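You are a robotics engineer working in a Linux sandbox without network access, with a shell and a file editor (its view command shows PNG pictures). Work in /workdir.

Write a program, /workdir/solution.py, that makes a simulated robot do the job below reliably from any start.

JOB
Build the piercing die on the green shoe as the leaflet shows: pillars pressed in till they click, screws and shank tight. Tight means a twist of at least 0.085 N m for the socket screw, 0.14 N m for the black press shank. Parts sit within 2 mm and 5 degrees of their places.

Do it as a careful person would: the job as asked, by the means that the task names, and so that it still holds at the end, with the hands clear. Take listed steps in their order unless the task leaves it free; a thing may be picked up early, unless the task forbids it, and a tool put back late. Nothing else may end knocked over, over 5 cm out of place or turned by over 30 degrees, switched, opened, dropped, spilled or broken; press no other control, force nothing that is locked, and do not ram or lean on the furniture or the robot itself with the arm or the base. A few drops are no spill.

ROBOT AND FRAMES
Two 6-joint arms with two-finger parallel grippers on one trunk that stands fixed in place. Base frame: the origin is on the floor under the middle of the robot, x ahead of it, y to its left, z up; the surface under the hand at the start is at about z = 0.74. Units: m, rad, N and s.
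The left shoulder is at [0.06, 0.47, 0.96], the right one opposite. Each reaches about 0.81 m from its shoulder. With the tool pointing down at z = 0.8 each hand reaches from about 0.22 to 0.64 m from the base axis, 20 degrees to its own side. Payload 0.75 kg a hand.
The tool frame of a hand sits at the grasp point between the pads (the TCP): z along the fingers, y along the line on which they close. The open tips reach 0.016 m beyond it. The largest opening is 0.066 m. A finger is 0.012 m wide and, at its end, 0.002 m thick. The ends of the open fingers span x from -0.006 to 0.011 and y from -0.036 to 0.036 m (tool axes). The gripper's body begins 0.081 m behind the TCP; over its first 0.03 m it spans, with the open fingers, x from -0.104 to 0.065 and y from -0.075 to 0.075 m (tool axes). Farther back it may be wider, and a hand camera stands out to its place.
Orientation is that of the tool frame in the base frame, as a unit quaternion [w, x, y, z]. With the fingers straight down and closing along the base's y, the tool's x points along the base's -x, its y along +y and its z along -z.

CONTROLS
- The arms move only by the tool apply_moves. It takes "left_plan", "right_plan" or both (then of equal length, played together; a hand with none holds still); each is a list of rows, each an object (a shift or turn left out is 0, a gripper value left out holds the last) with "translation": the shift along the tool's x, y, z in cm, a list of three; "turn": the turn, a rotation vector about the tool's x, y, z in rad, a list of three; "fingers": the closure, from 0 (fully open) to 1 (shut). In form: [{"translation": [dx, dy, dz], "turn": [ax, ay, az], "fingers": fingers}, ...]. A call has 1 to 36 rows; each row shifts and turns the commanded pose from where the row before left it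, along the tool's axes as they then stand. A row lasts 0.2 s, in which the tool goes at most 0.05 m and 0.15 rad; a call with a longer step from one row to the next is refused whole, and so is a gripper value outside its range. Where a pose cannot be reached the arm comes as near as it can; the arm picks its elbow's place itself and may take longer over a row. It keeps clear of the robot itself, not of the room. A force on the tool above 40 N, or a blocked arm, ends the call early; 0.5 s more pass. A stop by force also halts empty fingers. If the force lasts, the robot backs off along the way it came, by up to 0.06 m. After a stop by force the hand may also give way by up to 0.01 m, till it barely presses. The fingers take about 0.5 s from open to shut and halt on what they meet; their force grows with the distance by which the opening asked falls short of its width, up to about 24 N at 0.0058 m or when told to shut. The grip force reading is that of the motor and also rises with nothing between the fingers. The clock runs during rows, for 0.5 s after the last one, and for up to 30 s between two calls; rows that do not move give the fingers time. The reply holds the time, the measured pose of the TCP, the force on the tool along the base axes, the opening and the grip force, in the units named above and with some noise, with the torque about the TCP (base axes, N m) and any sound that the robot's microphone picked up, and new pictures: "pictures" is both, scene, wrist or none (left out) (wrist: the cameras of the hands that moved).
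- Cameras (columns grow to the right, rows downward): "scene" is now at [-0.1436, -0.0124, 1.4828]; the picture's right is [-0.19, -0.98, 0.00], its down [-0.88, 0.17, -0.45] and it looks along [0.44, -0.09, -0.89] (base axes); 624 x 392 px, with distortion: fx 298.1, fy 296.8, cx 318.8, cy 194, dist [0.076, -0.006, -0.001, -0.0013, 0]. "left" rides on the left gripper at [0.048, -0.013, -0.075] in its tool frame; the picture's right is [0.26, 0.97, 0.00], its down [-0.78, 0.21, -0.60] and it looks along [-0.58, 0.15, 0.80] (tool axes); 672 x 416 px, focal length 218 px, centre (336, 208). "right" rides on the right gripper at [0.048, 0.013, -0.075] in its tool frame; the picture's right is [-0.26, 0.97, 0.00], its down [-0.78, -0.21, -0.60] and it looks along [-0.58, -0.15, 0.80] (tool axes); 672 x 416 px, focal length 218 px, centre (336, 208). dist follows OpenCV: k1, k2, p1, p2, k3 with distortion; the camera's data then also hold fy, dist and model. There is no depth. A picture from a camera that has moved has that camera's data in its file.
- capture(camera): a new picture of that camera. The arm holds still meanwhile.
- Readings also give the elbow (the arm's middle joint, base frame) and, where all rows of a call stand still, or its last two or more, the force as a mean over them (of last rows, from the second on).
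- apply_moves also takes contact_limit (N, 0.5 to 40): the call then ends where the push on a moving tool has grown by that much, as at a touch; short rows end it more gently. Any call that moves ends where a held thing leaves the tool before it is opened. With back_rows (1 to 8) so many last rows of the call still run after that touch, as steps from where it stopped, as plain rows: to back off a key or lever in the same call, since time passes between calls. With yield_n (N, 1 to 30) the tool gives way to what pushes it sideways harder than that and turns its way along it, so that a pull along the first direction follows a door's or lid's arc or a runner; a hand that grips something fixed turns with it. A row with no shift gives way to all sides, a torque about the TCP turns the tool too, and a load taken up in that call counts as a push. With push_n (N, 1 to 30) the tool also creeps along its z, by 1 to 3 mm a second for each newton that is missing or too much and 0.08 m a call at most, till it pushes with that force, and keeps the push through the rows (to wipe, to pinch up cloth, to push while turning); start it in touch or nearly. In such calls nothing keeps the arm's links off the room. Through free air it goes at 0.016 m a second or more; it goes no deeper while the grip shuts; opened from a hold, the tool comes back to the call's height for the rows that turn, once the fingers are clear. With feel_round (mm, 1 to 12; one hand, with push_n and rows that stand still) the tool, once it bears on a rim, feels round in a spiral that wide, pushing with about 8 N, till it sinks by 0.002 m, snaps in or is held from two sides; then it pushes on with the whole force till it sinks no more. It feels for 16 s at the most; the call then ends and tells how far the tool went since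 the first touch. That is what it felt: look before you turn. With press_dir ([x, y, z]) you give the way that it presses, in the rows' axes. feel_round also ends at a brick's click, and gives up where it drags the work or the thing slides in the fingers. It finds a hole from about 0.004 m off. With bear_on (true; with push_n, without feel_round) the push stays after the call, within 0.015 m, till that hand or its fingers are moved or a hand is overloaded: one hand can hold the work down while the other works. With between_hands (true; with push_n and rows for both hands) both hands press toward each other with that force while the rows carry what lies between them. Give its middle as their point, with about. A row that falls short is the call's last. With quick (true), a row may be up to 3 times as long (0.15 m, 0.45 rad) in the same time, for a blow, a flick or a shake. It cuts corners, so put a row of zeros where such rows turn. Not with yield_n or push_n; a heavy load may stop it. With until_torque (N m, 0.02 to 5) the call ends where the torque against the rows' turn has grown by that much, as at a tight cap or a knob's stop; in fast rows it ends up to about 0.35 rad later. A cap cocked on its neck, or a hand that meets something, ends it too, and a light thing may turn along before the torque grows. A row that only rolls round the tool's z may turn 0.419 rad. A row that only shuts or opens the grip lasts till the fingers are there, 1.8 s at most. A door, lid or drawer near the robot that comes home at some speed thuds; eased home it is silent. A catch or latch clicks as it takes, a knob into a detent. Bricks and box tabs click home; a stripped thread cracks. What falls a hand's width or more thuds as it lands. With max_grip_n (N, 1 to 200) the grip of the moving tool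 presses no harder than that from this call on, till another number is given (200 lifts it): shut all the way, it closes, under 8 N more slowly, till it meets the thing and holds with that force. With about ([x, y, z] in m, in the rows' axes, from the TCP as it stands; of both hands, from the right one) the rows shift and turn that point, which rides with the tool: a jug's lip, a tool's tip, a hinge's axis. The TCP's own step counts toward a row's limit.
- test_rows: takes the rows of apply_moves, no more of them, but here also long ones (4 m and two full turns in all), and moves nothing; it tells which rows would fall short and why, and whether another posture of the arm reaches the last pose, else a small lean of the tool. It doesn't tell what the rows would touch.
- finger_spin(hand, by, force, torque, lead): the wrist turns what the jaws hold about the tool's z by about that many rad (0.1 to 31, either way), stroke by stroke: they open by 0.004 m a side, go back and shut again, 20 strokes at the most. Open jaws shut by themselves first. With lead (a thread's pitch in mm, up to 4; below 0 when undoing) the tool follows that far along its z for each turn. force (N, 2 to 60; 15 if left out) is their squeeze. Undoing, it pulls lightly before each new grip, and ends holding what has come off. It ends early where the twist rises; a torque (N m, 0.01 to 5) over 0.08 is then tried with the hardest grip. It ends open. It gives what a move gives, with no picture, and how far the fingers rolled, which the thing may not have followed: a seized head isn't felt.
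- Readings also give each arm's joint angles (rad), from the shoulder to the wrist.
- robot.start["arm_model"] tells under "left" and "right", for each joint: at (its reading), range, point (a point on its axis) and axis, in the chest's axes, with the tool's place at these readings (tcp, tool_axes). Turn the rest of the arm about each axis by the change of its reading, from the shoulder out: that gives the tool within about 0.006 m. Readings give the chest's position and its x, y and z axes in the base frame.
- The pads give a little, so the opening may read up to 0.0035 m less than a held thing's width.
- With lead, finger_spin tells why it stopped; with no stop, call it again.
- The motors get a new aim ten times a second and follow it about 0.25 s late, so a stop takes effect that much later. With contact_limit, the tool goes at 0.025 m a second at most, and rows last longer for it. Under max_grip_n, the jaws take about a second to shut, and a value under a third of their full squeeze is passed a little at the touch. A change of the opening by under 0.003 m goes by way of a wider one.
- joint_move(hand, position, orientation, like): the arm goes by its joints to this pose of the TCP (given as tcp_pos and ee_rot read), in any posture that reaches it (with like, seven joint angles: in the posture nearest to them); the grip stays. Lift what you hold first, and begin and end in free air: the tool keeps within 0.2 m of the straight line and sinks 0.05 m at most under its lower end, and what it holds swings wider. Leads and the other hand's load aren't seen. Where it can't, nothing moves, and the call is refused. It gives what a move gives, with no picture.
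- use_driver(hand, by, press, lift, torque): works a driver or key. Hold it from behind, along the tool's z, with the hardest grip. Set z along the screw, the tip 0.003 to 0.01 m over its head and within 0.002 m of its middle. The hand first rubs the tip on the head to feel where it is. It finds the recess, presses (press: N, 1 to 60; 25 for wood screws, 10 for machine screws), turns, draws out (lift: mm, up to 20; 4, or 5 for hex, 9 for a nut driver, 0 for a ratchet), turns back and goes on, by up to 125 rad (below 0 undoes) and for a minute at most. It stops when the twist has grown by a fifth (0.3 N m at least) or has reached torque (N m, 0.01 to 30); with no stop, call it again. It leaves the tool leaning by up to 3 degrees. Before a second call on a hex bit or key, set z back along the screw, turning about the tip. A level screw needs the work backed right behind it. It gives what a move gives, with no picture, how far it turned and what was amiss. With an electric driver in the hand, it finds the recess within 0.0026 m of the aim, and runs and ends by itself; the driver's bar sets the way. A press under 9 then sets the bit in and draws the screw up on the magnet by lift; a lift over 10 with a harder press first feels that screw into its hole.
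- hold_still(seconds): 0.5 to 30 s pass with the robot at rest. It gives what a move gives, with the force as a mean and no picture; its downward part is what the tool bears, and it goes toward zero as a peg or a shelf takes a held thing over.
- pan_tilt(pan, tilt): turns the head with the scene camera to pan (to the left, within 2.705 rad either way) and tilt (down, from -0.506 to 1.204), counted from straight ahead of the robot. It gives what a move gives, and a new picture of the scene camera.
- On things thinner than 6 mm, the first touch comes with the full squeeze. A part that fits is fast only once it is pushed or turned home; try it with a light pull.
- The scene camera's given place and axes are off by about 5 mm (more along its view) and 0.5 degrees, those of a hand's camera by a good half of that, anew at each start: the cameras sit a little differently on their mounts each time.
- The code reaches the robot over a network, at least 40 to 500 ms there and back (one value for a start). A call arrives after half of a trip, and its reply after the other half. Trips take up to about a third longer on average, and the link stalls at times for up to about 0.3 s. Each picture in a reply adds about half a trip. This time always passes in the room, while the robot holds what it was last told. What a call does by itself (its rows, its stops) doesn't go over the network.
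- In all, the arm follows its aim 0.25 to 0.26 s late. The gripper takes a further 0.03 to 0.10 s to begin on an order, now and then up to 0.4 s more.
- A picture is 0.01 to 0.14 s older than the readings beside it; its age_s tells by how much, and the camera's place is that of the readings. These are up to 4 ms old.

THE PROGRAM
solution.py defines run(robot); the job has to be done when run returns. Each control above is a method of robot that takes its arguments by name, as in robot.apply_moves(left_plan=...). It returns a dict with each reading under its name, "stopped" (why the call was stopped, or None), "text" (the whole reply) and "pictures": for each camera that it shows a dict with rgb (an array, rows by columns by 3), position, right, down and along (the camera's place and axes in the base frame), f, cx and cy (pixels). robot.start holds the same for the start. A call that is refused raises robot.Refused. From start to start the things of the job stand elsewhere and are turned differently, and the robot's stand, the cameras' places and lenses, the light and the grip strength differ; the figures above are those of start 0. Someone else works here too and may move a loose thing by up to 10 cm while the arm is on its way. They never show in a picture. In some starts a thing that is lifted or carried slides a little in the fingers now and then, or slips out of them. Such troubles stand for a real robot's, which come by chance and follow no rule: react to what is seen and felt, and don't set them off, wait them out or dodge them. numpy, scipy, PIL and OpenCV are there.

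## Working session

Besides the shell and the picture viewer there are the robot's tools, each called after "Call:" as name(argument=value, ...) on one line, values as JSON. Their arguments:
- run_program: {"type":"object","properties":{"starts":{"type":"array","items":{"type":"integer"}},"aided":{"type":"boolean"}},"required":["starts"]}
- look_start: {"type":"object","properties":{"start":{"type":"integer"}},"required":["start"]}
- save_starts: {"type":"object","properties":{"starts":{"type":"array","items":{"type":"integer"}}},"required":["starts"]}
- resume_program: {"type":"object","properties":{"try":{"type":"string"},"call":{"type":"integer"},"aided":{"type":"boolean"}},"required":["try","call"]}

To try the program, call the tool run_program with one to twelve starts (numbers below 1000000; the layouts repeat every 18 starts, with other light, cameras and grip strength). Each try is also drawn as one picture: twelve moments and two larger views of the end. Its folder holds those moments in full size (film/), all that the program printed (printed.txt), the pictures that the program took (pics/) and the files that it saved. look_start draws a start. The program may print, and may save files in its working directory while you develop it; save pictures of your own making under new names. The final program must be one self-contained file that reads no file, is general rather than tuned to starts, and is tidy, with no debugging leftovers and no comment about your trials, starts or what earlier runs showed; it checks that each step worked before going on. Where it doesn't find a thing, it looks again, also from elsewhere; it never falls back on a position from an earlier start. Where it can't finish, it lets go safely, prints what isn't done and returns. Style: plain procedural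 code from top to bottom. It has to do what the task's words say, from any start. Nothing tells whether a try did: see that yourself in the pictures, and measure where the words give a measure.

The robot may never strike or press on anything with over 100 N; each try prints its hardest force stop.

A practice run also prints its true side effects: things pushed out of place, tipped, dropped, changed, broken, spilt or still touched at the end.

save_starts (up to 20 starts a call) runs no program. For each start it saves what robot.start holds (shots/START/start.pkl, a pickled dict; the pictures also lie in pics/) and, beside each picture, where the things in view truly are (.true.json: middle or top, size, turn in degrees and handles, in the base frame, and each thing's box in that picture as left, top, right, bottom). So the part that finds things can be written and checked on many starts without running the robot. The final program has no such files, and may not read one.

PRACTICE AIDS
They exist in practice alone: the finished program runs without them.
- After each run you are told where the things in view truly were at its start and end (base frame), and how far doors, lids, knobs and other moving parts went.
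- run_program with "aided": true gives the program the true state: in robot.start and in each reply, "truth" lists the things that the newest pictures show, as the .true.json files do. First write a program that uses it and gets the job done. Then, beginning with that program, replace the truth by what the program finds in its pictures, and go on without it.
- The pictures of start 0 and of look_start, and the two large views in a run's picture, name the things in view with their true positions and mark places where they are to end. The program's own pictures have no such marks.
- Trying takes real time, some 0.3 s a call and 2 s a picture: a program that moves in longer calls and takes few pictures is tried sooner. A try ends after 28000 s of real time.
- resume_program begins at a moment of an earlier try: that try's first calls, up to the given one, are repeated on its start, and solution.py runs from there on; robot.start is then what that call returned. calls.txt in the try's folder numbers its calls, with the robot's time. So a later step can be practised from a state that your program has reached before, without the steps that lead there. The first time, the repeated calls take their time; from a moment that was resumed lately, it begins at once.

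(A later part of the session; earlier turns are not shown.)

```bash
cd /workdir; ls; wc -l src/*.py
```

```text
__pycache__
an1.py
an2.py
an3.py
an4.py
an5.py
an6.py
band.py
build.py
cal.pkl
cl.py
core.py
crop.py
dev.py
ed.py
harness.py
kin0.py
lay.py
mont.py
pics
plan18.py
runs
seg.sh
shots
show.py
sm.py
solution.py
src
start0
stub.py
t1.py
t10.py
t11.py
t12.py
t13.py
t14.py
t15.py
t16.py
t17.py
t18.py
t19.py
t2.py
t20.py
t21.py
t22.py
t23.py
t24.py
t25.py
t26.py
t27.py
t28.py
t29.py
t3.py
t4.py
t5.py
t6.py
t7.py
t8.py
t9.py
v
vis0.py
vis1.py
vw.py
xl.py
xlib.py
   84 src/a_head.py
  186 src/b_arm.py
  102 src/c_parts.py
  257 src/d_see.py
  305 src/e_map.py
  174 src/f_plan.py
  164 src/g_hands.py
  194 src/h_carry.py
  286 src/i_job.py
 1752 total
```

```bash
cd /workdir; cat src/a_head.py src/b_arm.py src/c_parts.py
```

```text
"""Build the piercing die on the green shoe, in the order of its leaflet."""
import cv2
import numpy as np
from scipy.spatial.transform import Rotation

cv2.setNumThreads(1)
MM = 1e-3
DEG = np.pi / 180
TABLE = 0.74
HANDS = ("left", "right")
SIDE = {"left": 1, "right": -1}

link = {}       # the robot
arms = {}       # per hand: readings, servo lag, calibration and the part it holds
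things = {}     # everything found on the table, by name


class Trouble(Exception):
    """A step did not work."""


class Missing(Trouble):
    """A part is not where the map has it."""


# ---------------------------------------------------------------- poses

def pose(position=(0, 0, 0), turn=(0, 0, 0)):
    """A 4x4 pose from a position and a rotation vector."""
    T = np.eye(4)
    T[:3, :3] = cv2.Rodrigues(np.array(turn, float))[0]
    T[:3, 3] = position
    return T


def turn_of(R):
    """The rotation vector of a pose or rotation matrix, exact for small turns."""
    axis = np.array([R[2, 1] - R[1, 2], R[0, 2] - R[2, 0], R[1, 0] - R[0, 1]]) / 2
    sine = np.linalg.norm(axis)
    return axis * np.arctan2(sine, (np.trace(R[:3, :3]) - 1) / 2) / max(sine, 1e-12)


def twist(T):
    return np.r_[T[:3, 3], turn_of(T)]


def nudge(d):
    return pose(d[:3], d[3:])


def inv(T):
    out = np.eye(4)
    out[:3, :3] = T[:3, :3].T
    out[:3, 3] = -T[:3, :3].T @ T[:3, 3]
    return out


def carry(T, points):
    return np.asarray(points) @ T[:3, :3].T + T[:3, 3]


def about_z(angle, position=(0, 0, 0)):
    c, s = np.cos(angle), np.sin(angle)
    return np.array([[c, -s, 0, position[0]], [s, c, 0, position[1]], [0, 0, 1, position[2]], [0, 0, 0, 1.0]])


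def about_y(angle, position=(0, 0, 0)):
    c, s = np.cos(angle), np.sin(angle)
    return np.array([[c, 0, s, position[0]], [0, 1, 0, position[1]], [-s, 0, c, position[2]], [0, 0, 0, 1.0]])


def raised(T, height):
    return about_z(0, (0, 0, height)) @ T


def heading(T):
    return np.arctan2(T[1, 0], T[0, 0])


def tool_pose(position, yaw, lean):
    """Fingers down, leaning toward the direction yaw; with a lean above 0 the camera is underneath."""
    return about_z(yaw, position) @ about_y(np.pi - lean)


# ---------------------------------------------------------------- the arms

SHOULDER = {hand: np.array([0.06, 0.47 * SIDE[hand], 0.96]) for hand in HANDS}
UPPER_ARM = np.array([0.05955, 0, 0.3])
FOREARM, HAND_LENGTH = 0.3, 0.1997
REACH = 0.589
JOINT_LOW = np.array([-2.9, -1.7, 0.1, -2.2, 0.18, -2.99])
JOINT_HIGH = np.array([2.9, 1.215, 3.0, 2.2, 2.1, 2.99])
PACE = np.array([0.075, 0.05, 0.06, 0.13, 0.13, 0.14])
OPEN = 0.066


def forward(hand, q):
    """The tool's pose at joint angles q, and its Jacobian."""
    s = -SIDE[hand]
    base = about_z(s * q[0], SHOULDER[hand])
    upper = base @ about_y(q[1])
    fore = upper @ about_y(q[2], UPPER_ARM)
    roll = fore @ about_z(s * q[3], (0, 0, FOREARM))
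    bend = roll @ about_y(q[4])
    tool = bend @ about_z(s * q[5], (0, 0, HAND_LENGTH))
    axes = np.array([s * base[:3, 2], upper[:3, 1], fore[:3, 1], s * roll[:3, 2], bend[:3, 1], s * tool[:3, 2]])
    levers = tool[:3, 3] - np.array([link[:3, 3] for link in (base, upper, fore, roll, bend, tool)])
    return tool, np.vstack([np.cross(axes, levers).T, axes.T])


def wrist_of(hand, T):
    return T[:3, 3] - HAND_LENGTH * T[:3, 2] - SHOULDER[hand]


def bearing(hand, point):
    return np.arctan2(point[1] - SHOULDER[hand][1], point[0] - SHOULDER[hand][0])


def inverse(hand, T):
    """The joint readings at which the tool truly is at T, or as near as the arm reaches."""
    s, wrist = -SIDE[hand], wrist_of(hand, T)
    upper, kink = np.linalg.norm(UPPER_ARM), np.arctan2(UPPER_ARM[0], UPPER_ARM[2])
    far = min(np.linalg.norm(wrist), REACH + 0.004)
    elbow = np.arccos(np.clip((far ** 2 - upper ** 2 - FOREARM ** 2) / (2 * upper * FOREARM), -1, 1))
    swing = np.arctan2(wrist[1], wrist[0])
    lift = (np.arctan2(np.hypot(*wrist[:2]), wrist[2]) - kink
            - np.arctan2(FOREARM * np.sin(elbow), upper + FOREARM * np.cos(elbow)))
    M = (about_z(swing) @ about_y(lift + elbow + kink))[:3, :3].T @ T[:3, :3]
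    return np.array([s * swing, lift, elbow + kink, s * np.arctan2(M[1, 2], M[0, 2]),
                     np.arccos(np.clip(M[2, 2], -1, 1)), s * np.arctan2(M[2, 1], -M[2, 0])]) - arms[hand]["offset"]


def strain(hand, T):
    """How awkward a pose is for an arm; infinite where it cannot take it."""
    far = np.linalg.norm(wrist_of(hand, T))
    if far > REACH:
        return np.inf
    q = inverse(hand, T)
    if (q < JOINT_LOW).any() or (q > JOINT_HIGH).any():
        return np.inf
    beyond = np.maximum([(far - 0.55) / 0.03, (q[1] - 1.1) / 0.08, (0.7 - q[4]) / 0.25], 0)
    return beyond @ beyond + 0.3 * (q[3] / min(q[4], 1)) ** 2 + 0.1 * q[5] ** 2


def tool_now(hand):
    return forward(hand, arms[hand]["q"] + arms[hand]["offset"])[0]


def take_readings(reply):
    """Keep a reply's readings; the fine TCP reading sharpens the coarse joint angles."""
    for hand in HANDS:
        q = np.delete(reply[hand + "_joint angles"], 2)
        T, J = forward(hand, q)
        J = J[:3]
        q += J.T @ np.linalg.solve(J @ J.T + 0.004 * np.eye(3), reply[hand + "_tcp_pos"] - T[:3, 3])
        arms[hand].update(q=q, opening=reply[hand + "_opening"])
        if arms[hand]["held"]:
            things[arms[hand]["held"]]["T"] = tool_now(hand) @ arms[hand]["grip"]


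def friction_band(hand, q):
    """Middle and half width of the band by which each joint trails its command."""
    T = forward(hand, q)[0]
    weight = 2.3 * np.sin(q[1] + 0.2) + 11.4 * np.hypot(*wrist_of(hand, T)[:2])
    held = arms[hand]["held"]
    load = things[held]["mass"] * 9.81 * np.hypot(*(T[:2, 3] - SHOULDER[hand][:2])) if held else 0.0
    middle = np.array([0, -3.6 * weight - 5.2 * load, -3.0 - 2.3 * load, 0, -1.0, 0])
    half = np.array([2.8, 9.5 + 1.5 * weight + 2.0 * load, 7.0, 2.8, 3.8, 3.2])
    return middle * 1e-3, half * 1e-3


def rows_between(A, B):
    step = twist(inv(A) @ B)
    if abs(step[:5]).max() < 1e-6 and abs(step[5]) < 0.419:
        return [{"turn": [0, 0, float(step[5])]}]
    count = int(max(np.linalg.norm(step[:3]) / 0.048, np.linalg.norm(step[3:]) / 0.145)) + 1
    shifts = [pose(turn=-step[3:] * k / count)[:3, :3] @ step[:3] * 100 / count for k in range(count)]
    return [{"translation": shift.tolist(), "turn": (step[3:] / count).tolist()} for shift in shifts]


def commands_for(hand, path, relax, rub):
    """Joint commands that lead each joint by its friction band, so that the readings follow the path."""
    arm = arms[hand]
    middle, half = friction_band(hand, arm["q"])
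    lead = np.clip((arm["lag"] - middle) / half, -1, 1)
    last, run, commands = arm["q"].copy(), np.zeros(6), []
    for q in path:
        step = np.where(abs(q - last) > 0.0006, q - last, 0)
        run = np.where(step * run < 0, step, run + step)
        lead = np.where(step != 0, np.sign(step), lead)
        last += step
        middle, half = friction_band(hand, q)
        commands.append(q + middle + lead * half + np.sign(step) * rub * np.array([0, 0, 0, 8, 5, 10]) * 1e-3)
    if relax:
        commands += [commands[-1], path[-1] + middle]
    return commands, run, middle + (not relax) * lead * half


def follow(paths, relax=False, touching=False, rub=0.0, fingers=None, **options):
    """Move one or both arms along paths of joint readings. Returns the last reply."""
    plans, ends = {}, {}
    for hand, path in paths.items():
        commands, run, lag = commands_for(hand, path, relax, rub)
        poses = [forward(hand, q)[0] for q in [arms[hand]["q"] + arms[hand]["lag"]] + commands]
        plans[hand] = [row for A, B in zip(poses, poses[1:]) for row in rows_between(A, B)]
        ends[hand] = commands[-1], run, lag
        if fingers is not None:
            plans[hand].insert(0, {"fingers": float(np.clip(1 - fingers / OPEN, 0, 1))})
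    count = max(len(plan) for plan in plans.values())
    before = {hand: arms[hand]["q"] + arms[hand]["lag"] for hand in HANDS}
    for first in range(0, count, 36):
        rows = {hand + "_plan": (plan + [{}] * count)[first:min(first + 36, count)] for hand, plan in plans.items()}
        reply = link["robot"].apply_moves(**rows, **options)
        reply["cut"] = bool(reply["stopped"]) or "out of reach" in reply["text"]
        if reply["cut"]:
            break
    take_readings(reply)
    for hand, arm in arms.items():
        if arm["held"] and ("snap" in reply["text"] or "click" in reply["text"]):
            things[arm["held"]]["clicked"] = True
        if hand not in paths:
            arm["lag"] = before[hand] - arm["q"]
        elif reply["cut"]:
            arm["lag"] = friction_band(hand, arm["q"])[0]
        else:
            command, run, lag = ends[hand]
            arm["lag"] = command - arm["q"]
            if not touching:
                arm["lag"] += np.clip(abs(run) / 0.05, 0, 0.8) * np.clip(lag - arm["lag"], -0.015, 0.015)
    for arm in arms.values():
        if arm["held"] and arm["opening"] < 0.003:
            name, arm["held"] = arm["held"], None
            raise Missing(name + " slipped out of the fingers")
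    return reply


def paced(postures, pace=1.0):
    """Rows along a line of postures that start and end gently, so that no joint falls behind the others."""
    way = np.r_[0, np.cumsum((abs(np.diff(postures, axis=0)) / PACE).max(1) + 1e-9)] / pace
    count = max(1, int(np.ceil(way[-1] + 3 if way[-1] > 4 else 4 * np.sqrt(way[-1]) - 1)))
    steps = np.minimum(np.minimum(np.arange(count) + 1, count - np.arange(count)), 4)
    at = np.cumsum(steps) / steps.sum() * way[-1]
    return list(np.transpose([np.interp(at, way, joint) for joint in np.transpose(postures)]))


def straight(hand, A, B, pace=1.0):
    """Joint readings along the straight line from tool pose A to tool pose B."""
    d = twist(inv(A) @ B)
    return paced([inverse(hand, A @ nudge(d * share)) for share in np.linspace(0, 1, 9)], pace)


def move(hand, T, pace=0.6, **options):
    return follow({hand: straight(hand, tool_now(hand), T, pace)}, **options)


def reset_command(hand, T):
    """Go to T by the joints, after which the arm's command is known exactly. Returns whether the robot did so."""
    q = inverse(hand, T)
    q += friction_band(hand, q)[0]
    command = forward(hand, q)[0]
    x, y, z, w = Rotation.from_matrix(command[:3, :3]).as_quat()
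    try:
        take_readings(link["robot"].joint_move(hand=hand, position=command[:3, 3].tolist(), orientation=[w, x, y, z],
                                               like=np.insert(q, 2, 0).tolist()))
    except link["robot"].Refused:
        return False
    arms[hand]["lag"] = q - arms[hand]["q"]
    return True


# ---------------------------------------------------------------- the parts

def slab(size, colour, holes=(), mass=0.0):
    """A flat thing: its size and holes (x, y, radius) in mm; the origin is under its middle."""
    size = np.array(size) * MM
    corners = np.array([(x, y, z) for x in (-0.5, 0.5) for y in (-0.5, 0.5) for z in (0, 1)]) * size
    return dict(size=size, holes=np.reshape(holes, (-1, 3)) * MM, hull=corners, colour=colour, mass=mass)


def turned(sections, colour, mass=0.0, tip=0.0):
    """A round thing: its sections (radius, from, to) in mm above its foot; lying, its head end is tip degrees up."""
    sections = np.array(sections) * MM
    radius, length = sections[:, 0].max(), sections[:, 2].max()
    hull = [(r * np.cos(a), r * np.sin(a), z) for r, *ends in sections for z in ends for a in np.arange(8) * np.pi / 4]
    return dict(sections=sections, size=np.array([2 * radius, 2 * radius, length]), hull=np.array(hull),
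                colour=colour, mass=mass, tip=tip * DEG)


def drilled(places, radius):
    return [(x, y, radius) for x, y in places]


PILLAR_HOLES = [(-83, 0), (83, 0)]
PUNCH_HOLES = [(-49.5, 0), (-16.5, 0), (16.5, 0), (49.5, 0)]
SCREW_HOLES = [(-57, 21), (57, -21)]
DOWELS = [(-57, -21), (57, 21)]
KINDS = {
    "shoe": slab((208, 96, 22), "green", drilled(PILLAR_HOLES, 8) + drilled(SCREW_HOLES, 2.9)),
    "die plate": slab((132, 56, 11), "steel", drilled(SCREW_HOLES + DOWELS, 3.2) + drilled(PUNCH_HOLES, 2.7), 0.6),
    "stripper": slab((132, 56, 10), "steel", drilled(SCREW_HOLES + DOWELS, 3.2) + drilled(PUNCH_HOLES, 2.9), 0.55),
    "punch plate": slab((198, 42, 10), "steel", drilled(PILLAR_HOLES, 8.45) + drilled(PUNCH_HOLES, 4.45), 0.5),
    "blue plate": slab((198, 42, 10), "blue", drilled(PILLAR_HOLES, 8.4) + [(0, 0, 6)], 0.5),
    "screw": turned([(2.2, 0, 0.8), (2.9, 0.8, 28), (5, 28, 33.7)], "dark", 0.01, 4),
    "pillar": turned([(8, 0, 105), (12, 16.5, 20.5), (6.3, 105, 110)], "steel", 0.17, -2.6),
    "spring": turned([(13, 0, 46)], "red", 0.04),
    "punch": turned([(1.8, 0, 1), (2.5, 1, 21), (4, 21, 44), (6.3, 44, 54)], "steel", 0.02, 5),
    "shank": turned([(6, 0, 9.5), (12.5, 9.5, 49.5)], "dark", 0.14),
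    "dowel": turned([(3, 0, 22)], "steel"),
    "rack": slab((250, 34, 40), "wood"),
    "short rest": slab((92, 160, 20), "wood"),
    "long rest": slab((148, 160, 20), "wood"),
    "block": slab((150, 36, 26), "wood", [(-55, 0, 3.3), (-15, 0, 3.3), (40, 0, 6.3)]),
    "post": slab((33, 33, 60), "wood"),
    "key": turned([(3, 0, 22), (7, 22, 34)], "dark"),
    "handle": slab((62, 25, 26), "orange"),
    "leaflet": slab((430, 20, 300), "white"),
    "base": slab((360, 1400, 150), None),
}


def kind_of(name):
    return name.rstrip(" 1234")


def add_thing(name, T):
    things[name] = dict(KINDS[kind_of(name)], T=T)


def seat_at(x, y, z):
    return pose(np.array([x, y, z]) * MM)


def join_die(name, seat):
    """From now on this thing moves with the shoe."""
    things[name].update(seat=seat, T=things["shoe"]["T"] @ seat)


def die():
    """The shoe and all that sits on it, as one thing."""
    return dict(T=things["shoe"]["T"], members=[thing for thing in things.values() if "seat" in thing])


def on_die(T):
    """A pose given on the die, in the base frame."""
    return things["shoe"]["T"] @ T


def move_die(T):
    level = about_z(heading(T), (*T[:2, 3], TABLE))
    for thing in die()["members"]:
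        thing["T"] = level @ thing["seat"]


def centre_of(thing):
    return carry(thing["T"], (0, 0, thing["size"][2] / 2))


def lying(thing, middle, yaw):
    """The pose of a round thing that lies on the table with its head toward yaw."""
    T = about_z(yaw, (*middle, 0)) @ about_y(np.pi / 2 - thing["tip"]) @ pose((0, 0, -thing["size"][2] / 2))
    return raised(T, TABLE - carry(T, thing["hull"])[:, 2].min())


def distance(thing, points):
    """About how far points are from a thing's surface; below 0 inside it."""
    p = carry(inv(thing["T"]), points)
    if "sections" not in thing:
        return (abs(p - thing["size"] * [0, 0, 0.5]) - thing["size"] / 2).max(-1)
    out, z = np.hypot(p[..., 0], p[..., 1]), p[..., 2]
    return np.min([np.maximum(out - radius, np.maximum(low - z, z - high)) for radius, low, high in thing["sections"]], 0)
```

```bash
cd /workdir; cat src/d_see.py
```

```text
# ---------------------------------------------------------------- seeing

CAMERA = {"left": pose((0.048, -0.013, -0.075), np.array([-31.13, -23.96, 72.4]) * DEG),
          "right": pose((0.048, 0.013, -0.075), np.array([-25.67, -33.38, 100.8]) * DEG)}
FINGER = np.array([(-5, 0, 16), (3, 8, 14), (8, 0, 16), (11, 33, -26), (8, 4, -23), (-30, 7, -53), (20, 14, -42),
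                   (7, 42, -19), (6, 9, -41), (25, 31, -44), (29, 10, -70), (22, 25, -71), (-28, 31, -72)]) * MM
random = np.random.default_rng(0)


def camera_of(view):
    arm = arms[view["hand"]]
    return forward(view["hand"], view["q"] + arm["offset"])[0] @ arm["mount"]


def project(view, points):
    """Pixels of points given in the camera's frame."""
    return points[..., :2] / np.maximum(points[..., 2:], 1e-3) * view["f"] + view["centre"]


def free_pixels(view, margin=2):
    """Where the picture is not covered by the hand's own fingers."""
    free = np.ones(view["rgb"].shape[:2], np.uint8)
    for side in (-1, 1):
        finger = (FINGER + [0, view["opening"] / 2, 0]) * [1, side, 1]
        corners = project(view, carry(inv(arms[view["hand"]]["mount"]), finger)).clip(-3000, 3000)
        for piece in (corners[:6], corners[4:]):
            cv2.fillConvexPoly(free, cv2.convexHull(piece.round().astype(np.int32)), 0)
    free[370:] = 0
    return cv2.erode(free, np.ones((2 * margin + 1,) * 2, np.uint8))


def ground_points(view, pixels, height):
    """Where the rays through pixels meet a level plane."""
    T = camera_of(view)
    rays = np.c_[(pixels - view["centre"]) / view["f"], np.ones(len(pixels))] @ T[:3, :3].T
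    return T[:2, 3] + rays[:, :2] * (height - T[2, 3]) / np.minimum(rays[:, 2:], -1e-3)


def colour_map(view, colour):
    """How much each pixel has a colour (0 to 1), judged against the table in the same picture."""
    light = np.log(cv2.GaussianBlur(view["rgb"], (0, 0), 0.7).astype(np.float32) + 6)
    rows, columns = np.nonzero(free_pixels(view)[::8, ::8])
    x, y = ground_points(view, np.c_[columns, rows] * 8.0, TABLE).T
    table = light[::8, ::8][rows, columns][(x > 0.2) & (x < 0.7) & (abs(y) < 0.48)]
    table = table[(abs(table[:, 0] - table[:, 1]) < 0.25) & (table[:, 1] - table[:, 2] > 0.08)]
    if len(table) > 50:
        view["table"] = np.median(table, axis=0)
    red, green, blue = cv2.split(light - view["table"].astype(np.float32))
    warm, cool = red - green, blue - green

    def above(value, limit, width):
        return np.clip((value - limit) / width + 0.5, 0, 1)

    if colour == "green":
        return above(-warm, 0.3, 0.2) * above(-cool, -0.42, 0.1)
    if colour == "blue":
        return above(cool, 0.55, 0.2)
    if colour == "red":
        return above(warm, 0.55, 0.2) * above(cool, -0.05, 0.15)
    if colour == "orange":
        return above(warm, 0.45, 0.2) * above(-cool, 0.2, 0.15)
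    if colour == "wood":
        return above(warm, 0.13, 0.1) * above(-warm, -0.5, 0.1)
    if colour == "white":
        return above(green, 0.2, 0.15) * above(cool, 0.08, 0.08)
    if colour == "dark":
        return above(-green, 0.25, 0.3) * above(cool, 0.08, 0.1) * above(-abs(warm), -0.22, 0.1)
    if colour == "table":
        return above(-abs(cool), -0.1, 0.06) * above(-abs(warm), -0.11, 0.06)
    return above(cool, 0.11, 0.1) * above(-abs(warm), -0.17, 0.08)


def hides(thing, points, eye):
    """Which points a thing hides from the eye; both are given in the thing's frame."""
    rays = eye - points
    rays[abs(rays) < 1e-9] = 1e-9
    start = 1.2 * MM / np.linalg.norm(rays, axis=1)
    if "sections" not in thing:
        high = thing["size"] * [0.5, 0.5, 1] - 0.05 * MM
        a, b = (np.r_[-high[:2], 0.05 * MM] - points) / rays, (high - points) / rays
        return np.maximum(np.minimum(a, b).max(1), start) < np.minimum(np.maximum(a, b).min(1), 1)
    nearest = -(points[:, :2] * rays[:, :2]).sum(1) / (rays[:, :2] ** 2).sum(1)
    hidden = np.zeros(len(points), bool)
    for radius, low, high in thing["sections"]:
        a, b = (low - points[:, 2]) / rays[:, 2], (high - points[:, 2]) / rays[:, 2]
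        first, last = np.maximum(np.minimum(a, b), start), np.minimum(np.maximum(a, b), 1)
        spot = points[:, :2] + np.clip(nearest, first, last)[:, None] * rays[:, :2]
        hidden |= (first < last) & (np.hypot(*spot.T) < radius - 0.05 * MM)
    return hidden


def outline(thing, eye, spacing):
    """Points on the edges that a thing shows to the eye, with the edges' directions."""
    def line(a, b):
        length = np.linalg.norm(np.subtract(b, a))
        count = int(length / spacing) + 1
        along = np.subtract(b, a) / length
        return a + np.outer((np.arange(count) + 0.5) * length / count, along), np.tile(along, (count, 1))

    def ring(x, y, z, radius):
        count = max(10, int(8 * radius / spacing))
        angle = np.arange(count) * 2 * np.pi / count
        c, s = np.cos(angle), np.sin(angle)
        return np.c_[x + radius * c, y + radius * s, z + 0 * c], np.c_[-s, c, 0 * c]

    members = thing.get("members", [dict(thing, seat=np.eye(4))])
    if "members" in thing:
        edges = []
        for member in members:
            points, directions = outline(member, carry(inv(member["seat"]), eye), spacing)
            edges.append((carry(member["seat"], points), directions @ member["seat"][:3, :3].T))
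    elif "sections" in thing:
        edges = []
        for radius, low, high in thing["sections"]:
            edges += [ring(0, 0, z, radius) for z in (low, high)]
            spread = np.arccos(min(1, radius / (np.hypot(*eye[:2]) + 1e-9)))
            for angle in np.arctan2(eye[1], eye[0]) + np.array([-spread, spread]):
                x, y = radius * np.cos(angle), radius * np.sin(angle)
                edges.append(line((x, y, low), (x, y, high)))
    else:
        x, y, top = thing["size"] * [0.5, 0.5, 1]
        corners = [(-x, -y), (x, -y), (x, y), (-x, y)]
        edges = [line((*corners[k - 1], z), (*corners[k], z)) for k in range(4) for z in (0, top)]
        edges += [ring(hx, hy, top, radius) for hx, hy, radius in thing["holes"]]
    points, directions = np.vstack([e[0] for e in edges]), np.vstack([e[1] for e in edges])
    for member in members:
        back = inv(member["seat"])
        shown = ~hides(member, carry(back, points), carry(back, eye))
        points, directions = points[shown], directions[shown]
    return points, directions


def visible_edges(view, thing, T, free):
    """A thing's edge pixels if it stood at T (camera frame), their normals, and how they shift with its pose."""
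    eye = inv(T)[:3, 3]
    points, directions = outline(thing, eye, 3 * np.linalg.norm(eye) / view["f"])
    seen = carry(T, points)
    pixels = project(view, seen)
    keep = (seen[:, 2] > 0.02) & (pixels > 3).all(1) & (pixels < np.array(free.shape[::-1]) - 4).all(1)
    keep[keep] = free[tuple(pixels[keep, ::-1].round().astype(int).T)] > 0
    camera = camera_of(view)
    for other in things.values():
        if keep.any() and not any(other is member for member in thing.get("members", [thing])):
            back = inv(other["T"]) @ camera
            keep[keep] = ~hides(other, carry(back, seen[keep]), back[:3, 3])
    points, directions, seen, pixels = points[keep], directions[keep], seen[keep], pixels[keep]
    shift = np.zeros((len(points), 2, 3))
    shift[:, 0, 0] = shift[:, 1, 1] = 1
    shift[:, :, 2] = -seen[:, :2] / seen[:, 2:]
    shift = (shift * view["f"] / seen[:, 2:, None]) @ T[:3, :3]
    along = np.einsum("nij,nj->ni", shift, directions)
    normals = along[:, ::-1] * [1, -1] / (np.linalg.norm(along, axis=1, keepdims=True) + 1e-9)
    return pixels, normals, np.concatenate([shift, np.cross(points[:, None], shift)], axis=2)


def gradients(view):
    smooth = cv2.GaussianBlur(np.sqrt(view["rgb"].astype(np.float32) / 255 + 0.02), (0, 0), 0.7)
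    return cv2.Sobel(smooth, cv2.CV_32F, 1, 0) / 8, cv2.Sobel(smooth, cv2.CV_32F, 0, 1) / 8


def search_edges(slopes, free, pixels, normals, shift, spread):
    """The pose step, within its likely spread, that lays the most edge points on edges running their way."""
    steps = random.multivariate_normal(np.zeros(6), 1.5 * spread, 1200, method="eigh")
    flat = shift.reshape(-1, 6).T
    margin = abs(steps[:100] @ flat).max() + 8
    low = np.maximum(pixels.min(0) - margin, 0).astype(int)
    window = np.s_[low[1]:int(pixels[:, 1].max() + margin), low[0]:int(pixels[:, 0].max() + margin)]
    gx, gy = slopes[0][window], slopes[1][window]
    xx, yy, xy = ((a * b) @ np.ones(3, np.float32) for a, b in ((gx, gx), (gy, gy), (gx, gy)))
    maps = []
    for angle in np.arange(8) * np.pi / 8:
        c, s = float(np.cos(angle)), float(np.sin(angle))
        across = c * c * xx + s * s * yy + 2 * c * s * xy
        maps.append(across / (4 * (xx + yy) - 3 * across + 0.012 ** 2) * free[window])
    facing = np.round(np.arctan2(normals[:, 1], normals[:, 0]) * 8 / np.pi).astype(int) % 8
    stiffness, sway = np.linalg.inv(spread), flat @ flat.T / len(pixels)
    for blur, scatters in ((7, (4, 2.5)), (3, (2, 1.2)), (1, (0.8, 0.5))):
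        if blur > margin - 6:
            continue
        disc = cv2.getStructuringElement(cv2.MORPH_ELLIPSE, (blur, blur))
        wide = np.array([cv2.GaussianBlur(cv2.dilate(m, disc), (0, 0), 0.3 + 0.35 * blur) for m in maps])
        for scatter in scatters:
            at = np.rint(pixels - low + (steps @ flat).reshape(len(steps), -1, 2)).astype(np.int32)
            score = wide[facing, at[..., 1].clip(0, wide.shape[1] - 1), at[..., 0].clip(0, wide.shape[2] - 1)].mean(1)
            best = steps[np.argsort(0.004 * ((steps @ stiffness) * steps).sum(1) - score)[:25]]
            near = np.linalg.inv(stiffness + 4 * sway / scatter ** 2)
            steps = np.vstack([best, np.repeat(best, 16, 0) + random.multivariate_normal(np.zeros(6), near, 400, method="eigh")])
    return steps[0]


def nearest_edges(slopes, pixels, normals, reach):
    """How far along its normal each point is from an edge, and how strong that edge is."""
    offsets = np.arange(-reach, reach + 0.01, 0.5)
    profile = 0
    for aside in (-1, 0, 1):
        at = (pixels + aside * normals[:, ::-1] * [-1, 1])[:, None] + offsets[:, None] * normals[:, None]
        for axis in (0, 1):
            profile = profile + cv2.remap(slopes[axis], at.astype(np.float32), None, cv2.INTER_CUBIC) * normals[:, None, axis:axis + 1]
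    profile = np.linalg.norm(profile, axis=2) / 3
    middle = profile[:, 1:-1]
    peaks = (middle >= profile[:, :-2]) * (middle > profile[:, 2:]) * np.sqrt(middle) * np.exp(-1.4 * (offsets[1:-1] / reach) ** 2)
    index, rows = peaks.argmax(1) + 1, np.arange(len(pixels))
    before, peak, after = (profile[rows, index + k] for k in (-1, 0, 1))
    fine = np.clip(0.25 * (before - after) / np.minimum(before - 2 * peak + after, -1e-9), -0.5, 0.5)
    return offsets[index] + fine, peak * (peaks.max(1) > 0)


def fit(view, thing, spread, guess=None):
    """Lay a thing's edges on a picture. spread is the covariance of its pose, in its own frame.

    Returns its pose, the share of its edges that were found, their number and the information gained."""
    camera, free = camera_of(view), free_pixels(view)
    guess = thing["T"] if guess is None else guess
    start, step = inv(camera) @ guess, np.zeros(6)
    nothing = dict(T=guess, score=0.0, count=0)
    pixels, normals, shift = visible_edges(view, thing, start, free)
    if len(pixels) < 12:
        return nothing
    slopes, stiffness = gradients(view), np.linalg.inv(spread)
    if np.einsum("nij,jk,nik->n", shift, spread, shift).mean() > 1.2 ** 2:
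        thin = slice(None, None, len(pixels) // 200 + 1)
        step = search_edges(slopes, free, pixels[thin], normals[thin], shift[thin], spread)
    for reach, scale in ((4, 1.5), (3, 1.0), (2.5, 0.6), (2.5, 0.5)):
        pixels, normals, shift = visible_edges(view, thing, start @ nudge(step), free)
        if len(pixels) < 12:
            return nothing
        offsets, strength = nearest_edges(slopes, pixels, normals, reach)
        A, change = np.einsum("ni,nij->nj", normals, shift), np.zeros(6)
        for _ in range(4):
            weight = strength ** 2 / (strength ** 2 + 0.012 ** 2) / (1 + ((offsets - A @ change) / scale) ** 2) ** 2
            information = A.T @ (weight[:, None] * A)
            change = np.linalg.solve(information + stiffness, A.T @ (weight * offsets) - stiffness @ step)
        step = twist(nudge(step) @ nudge(change))
    found = strength ** 2 / (strength ** 2 + 0.008 ** 2) / (1 + (offsets - A @ change) ** 4)
    return dict(T=guess @ nudge(step), score=found.mean(), count=len(pixels), information=information)


def spread_of(shift, height, tilt, yaw, T=np.eye(4)):
    """A pose covariance in the frame T, from deviations on the table in mm and degrees."""
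    R = np.kron(np.eye(2), T[:3, :3])
    return R.T @ np.diag(np.array([shift * MM, shift * MM, height * MM, tilt * DEG, tilt * DEG, yaw * DEG]) ** 2) @ R


def locate(views, thing, T, spread, count=3):
    """Fit a thing in the views that show most of it. Returns its pose and the share of its edges found."""
    shown = [len(visible_edges(view, thing, inv(camera_of(view)) @ T, free_pixels(view))[0]) for view in views]
    scores = []
    for index in np.argsort(shown)[::-1][:count]:
        result = fit(views[index], thing, spread, T)
        if result["count"]:
            scores.append(result["score"])
        if result["score"] > 0.45:
            T = result["T"]
            spread = np.linalg.inv(np.linalg.inv(spread) + 0.3 * result["information"]) + spread_of(0.5, 0.3, 0.1, 0.1)
    return T, np.mean(scores) if scores else 0.0
```

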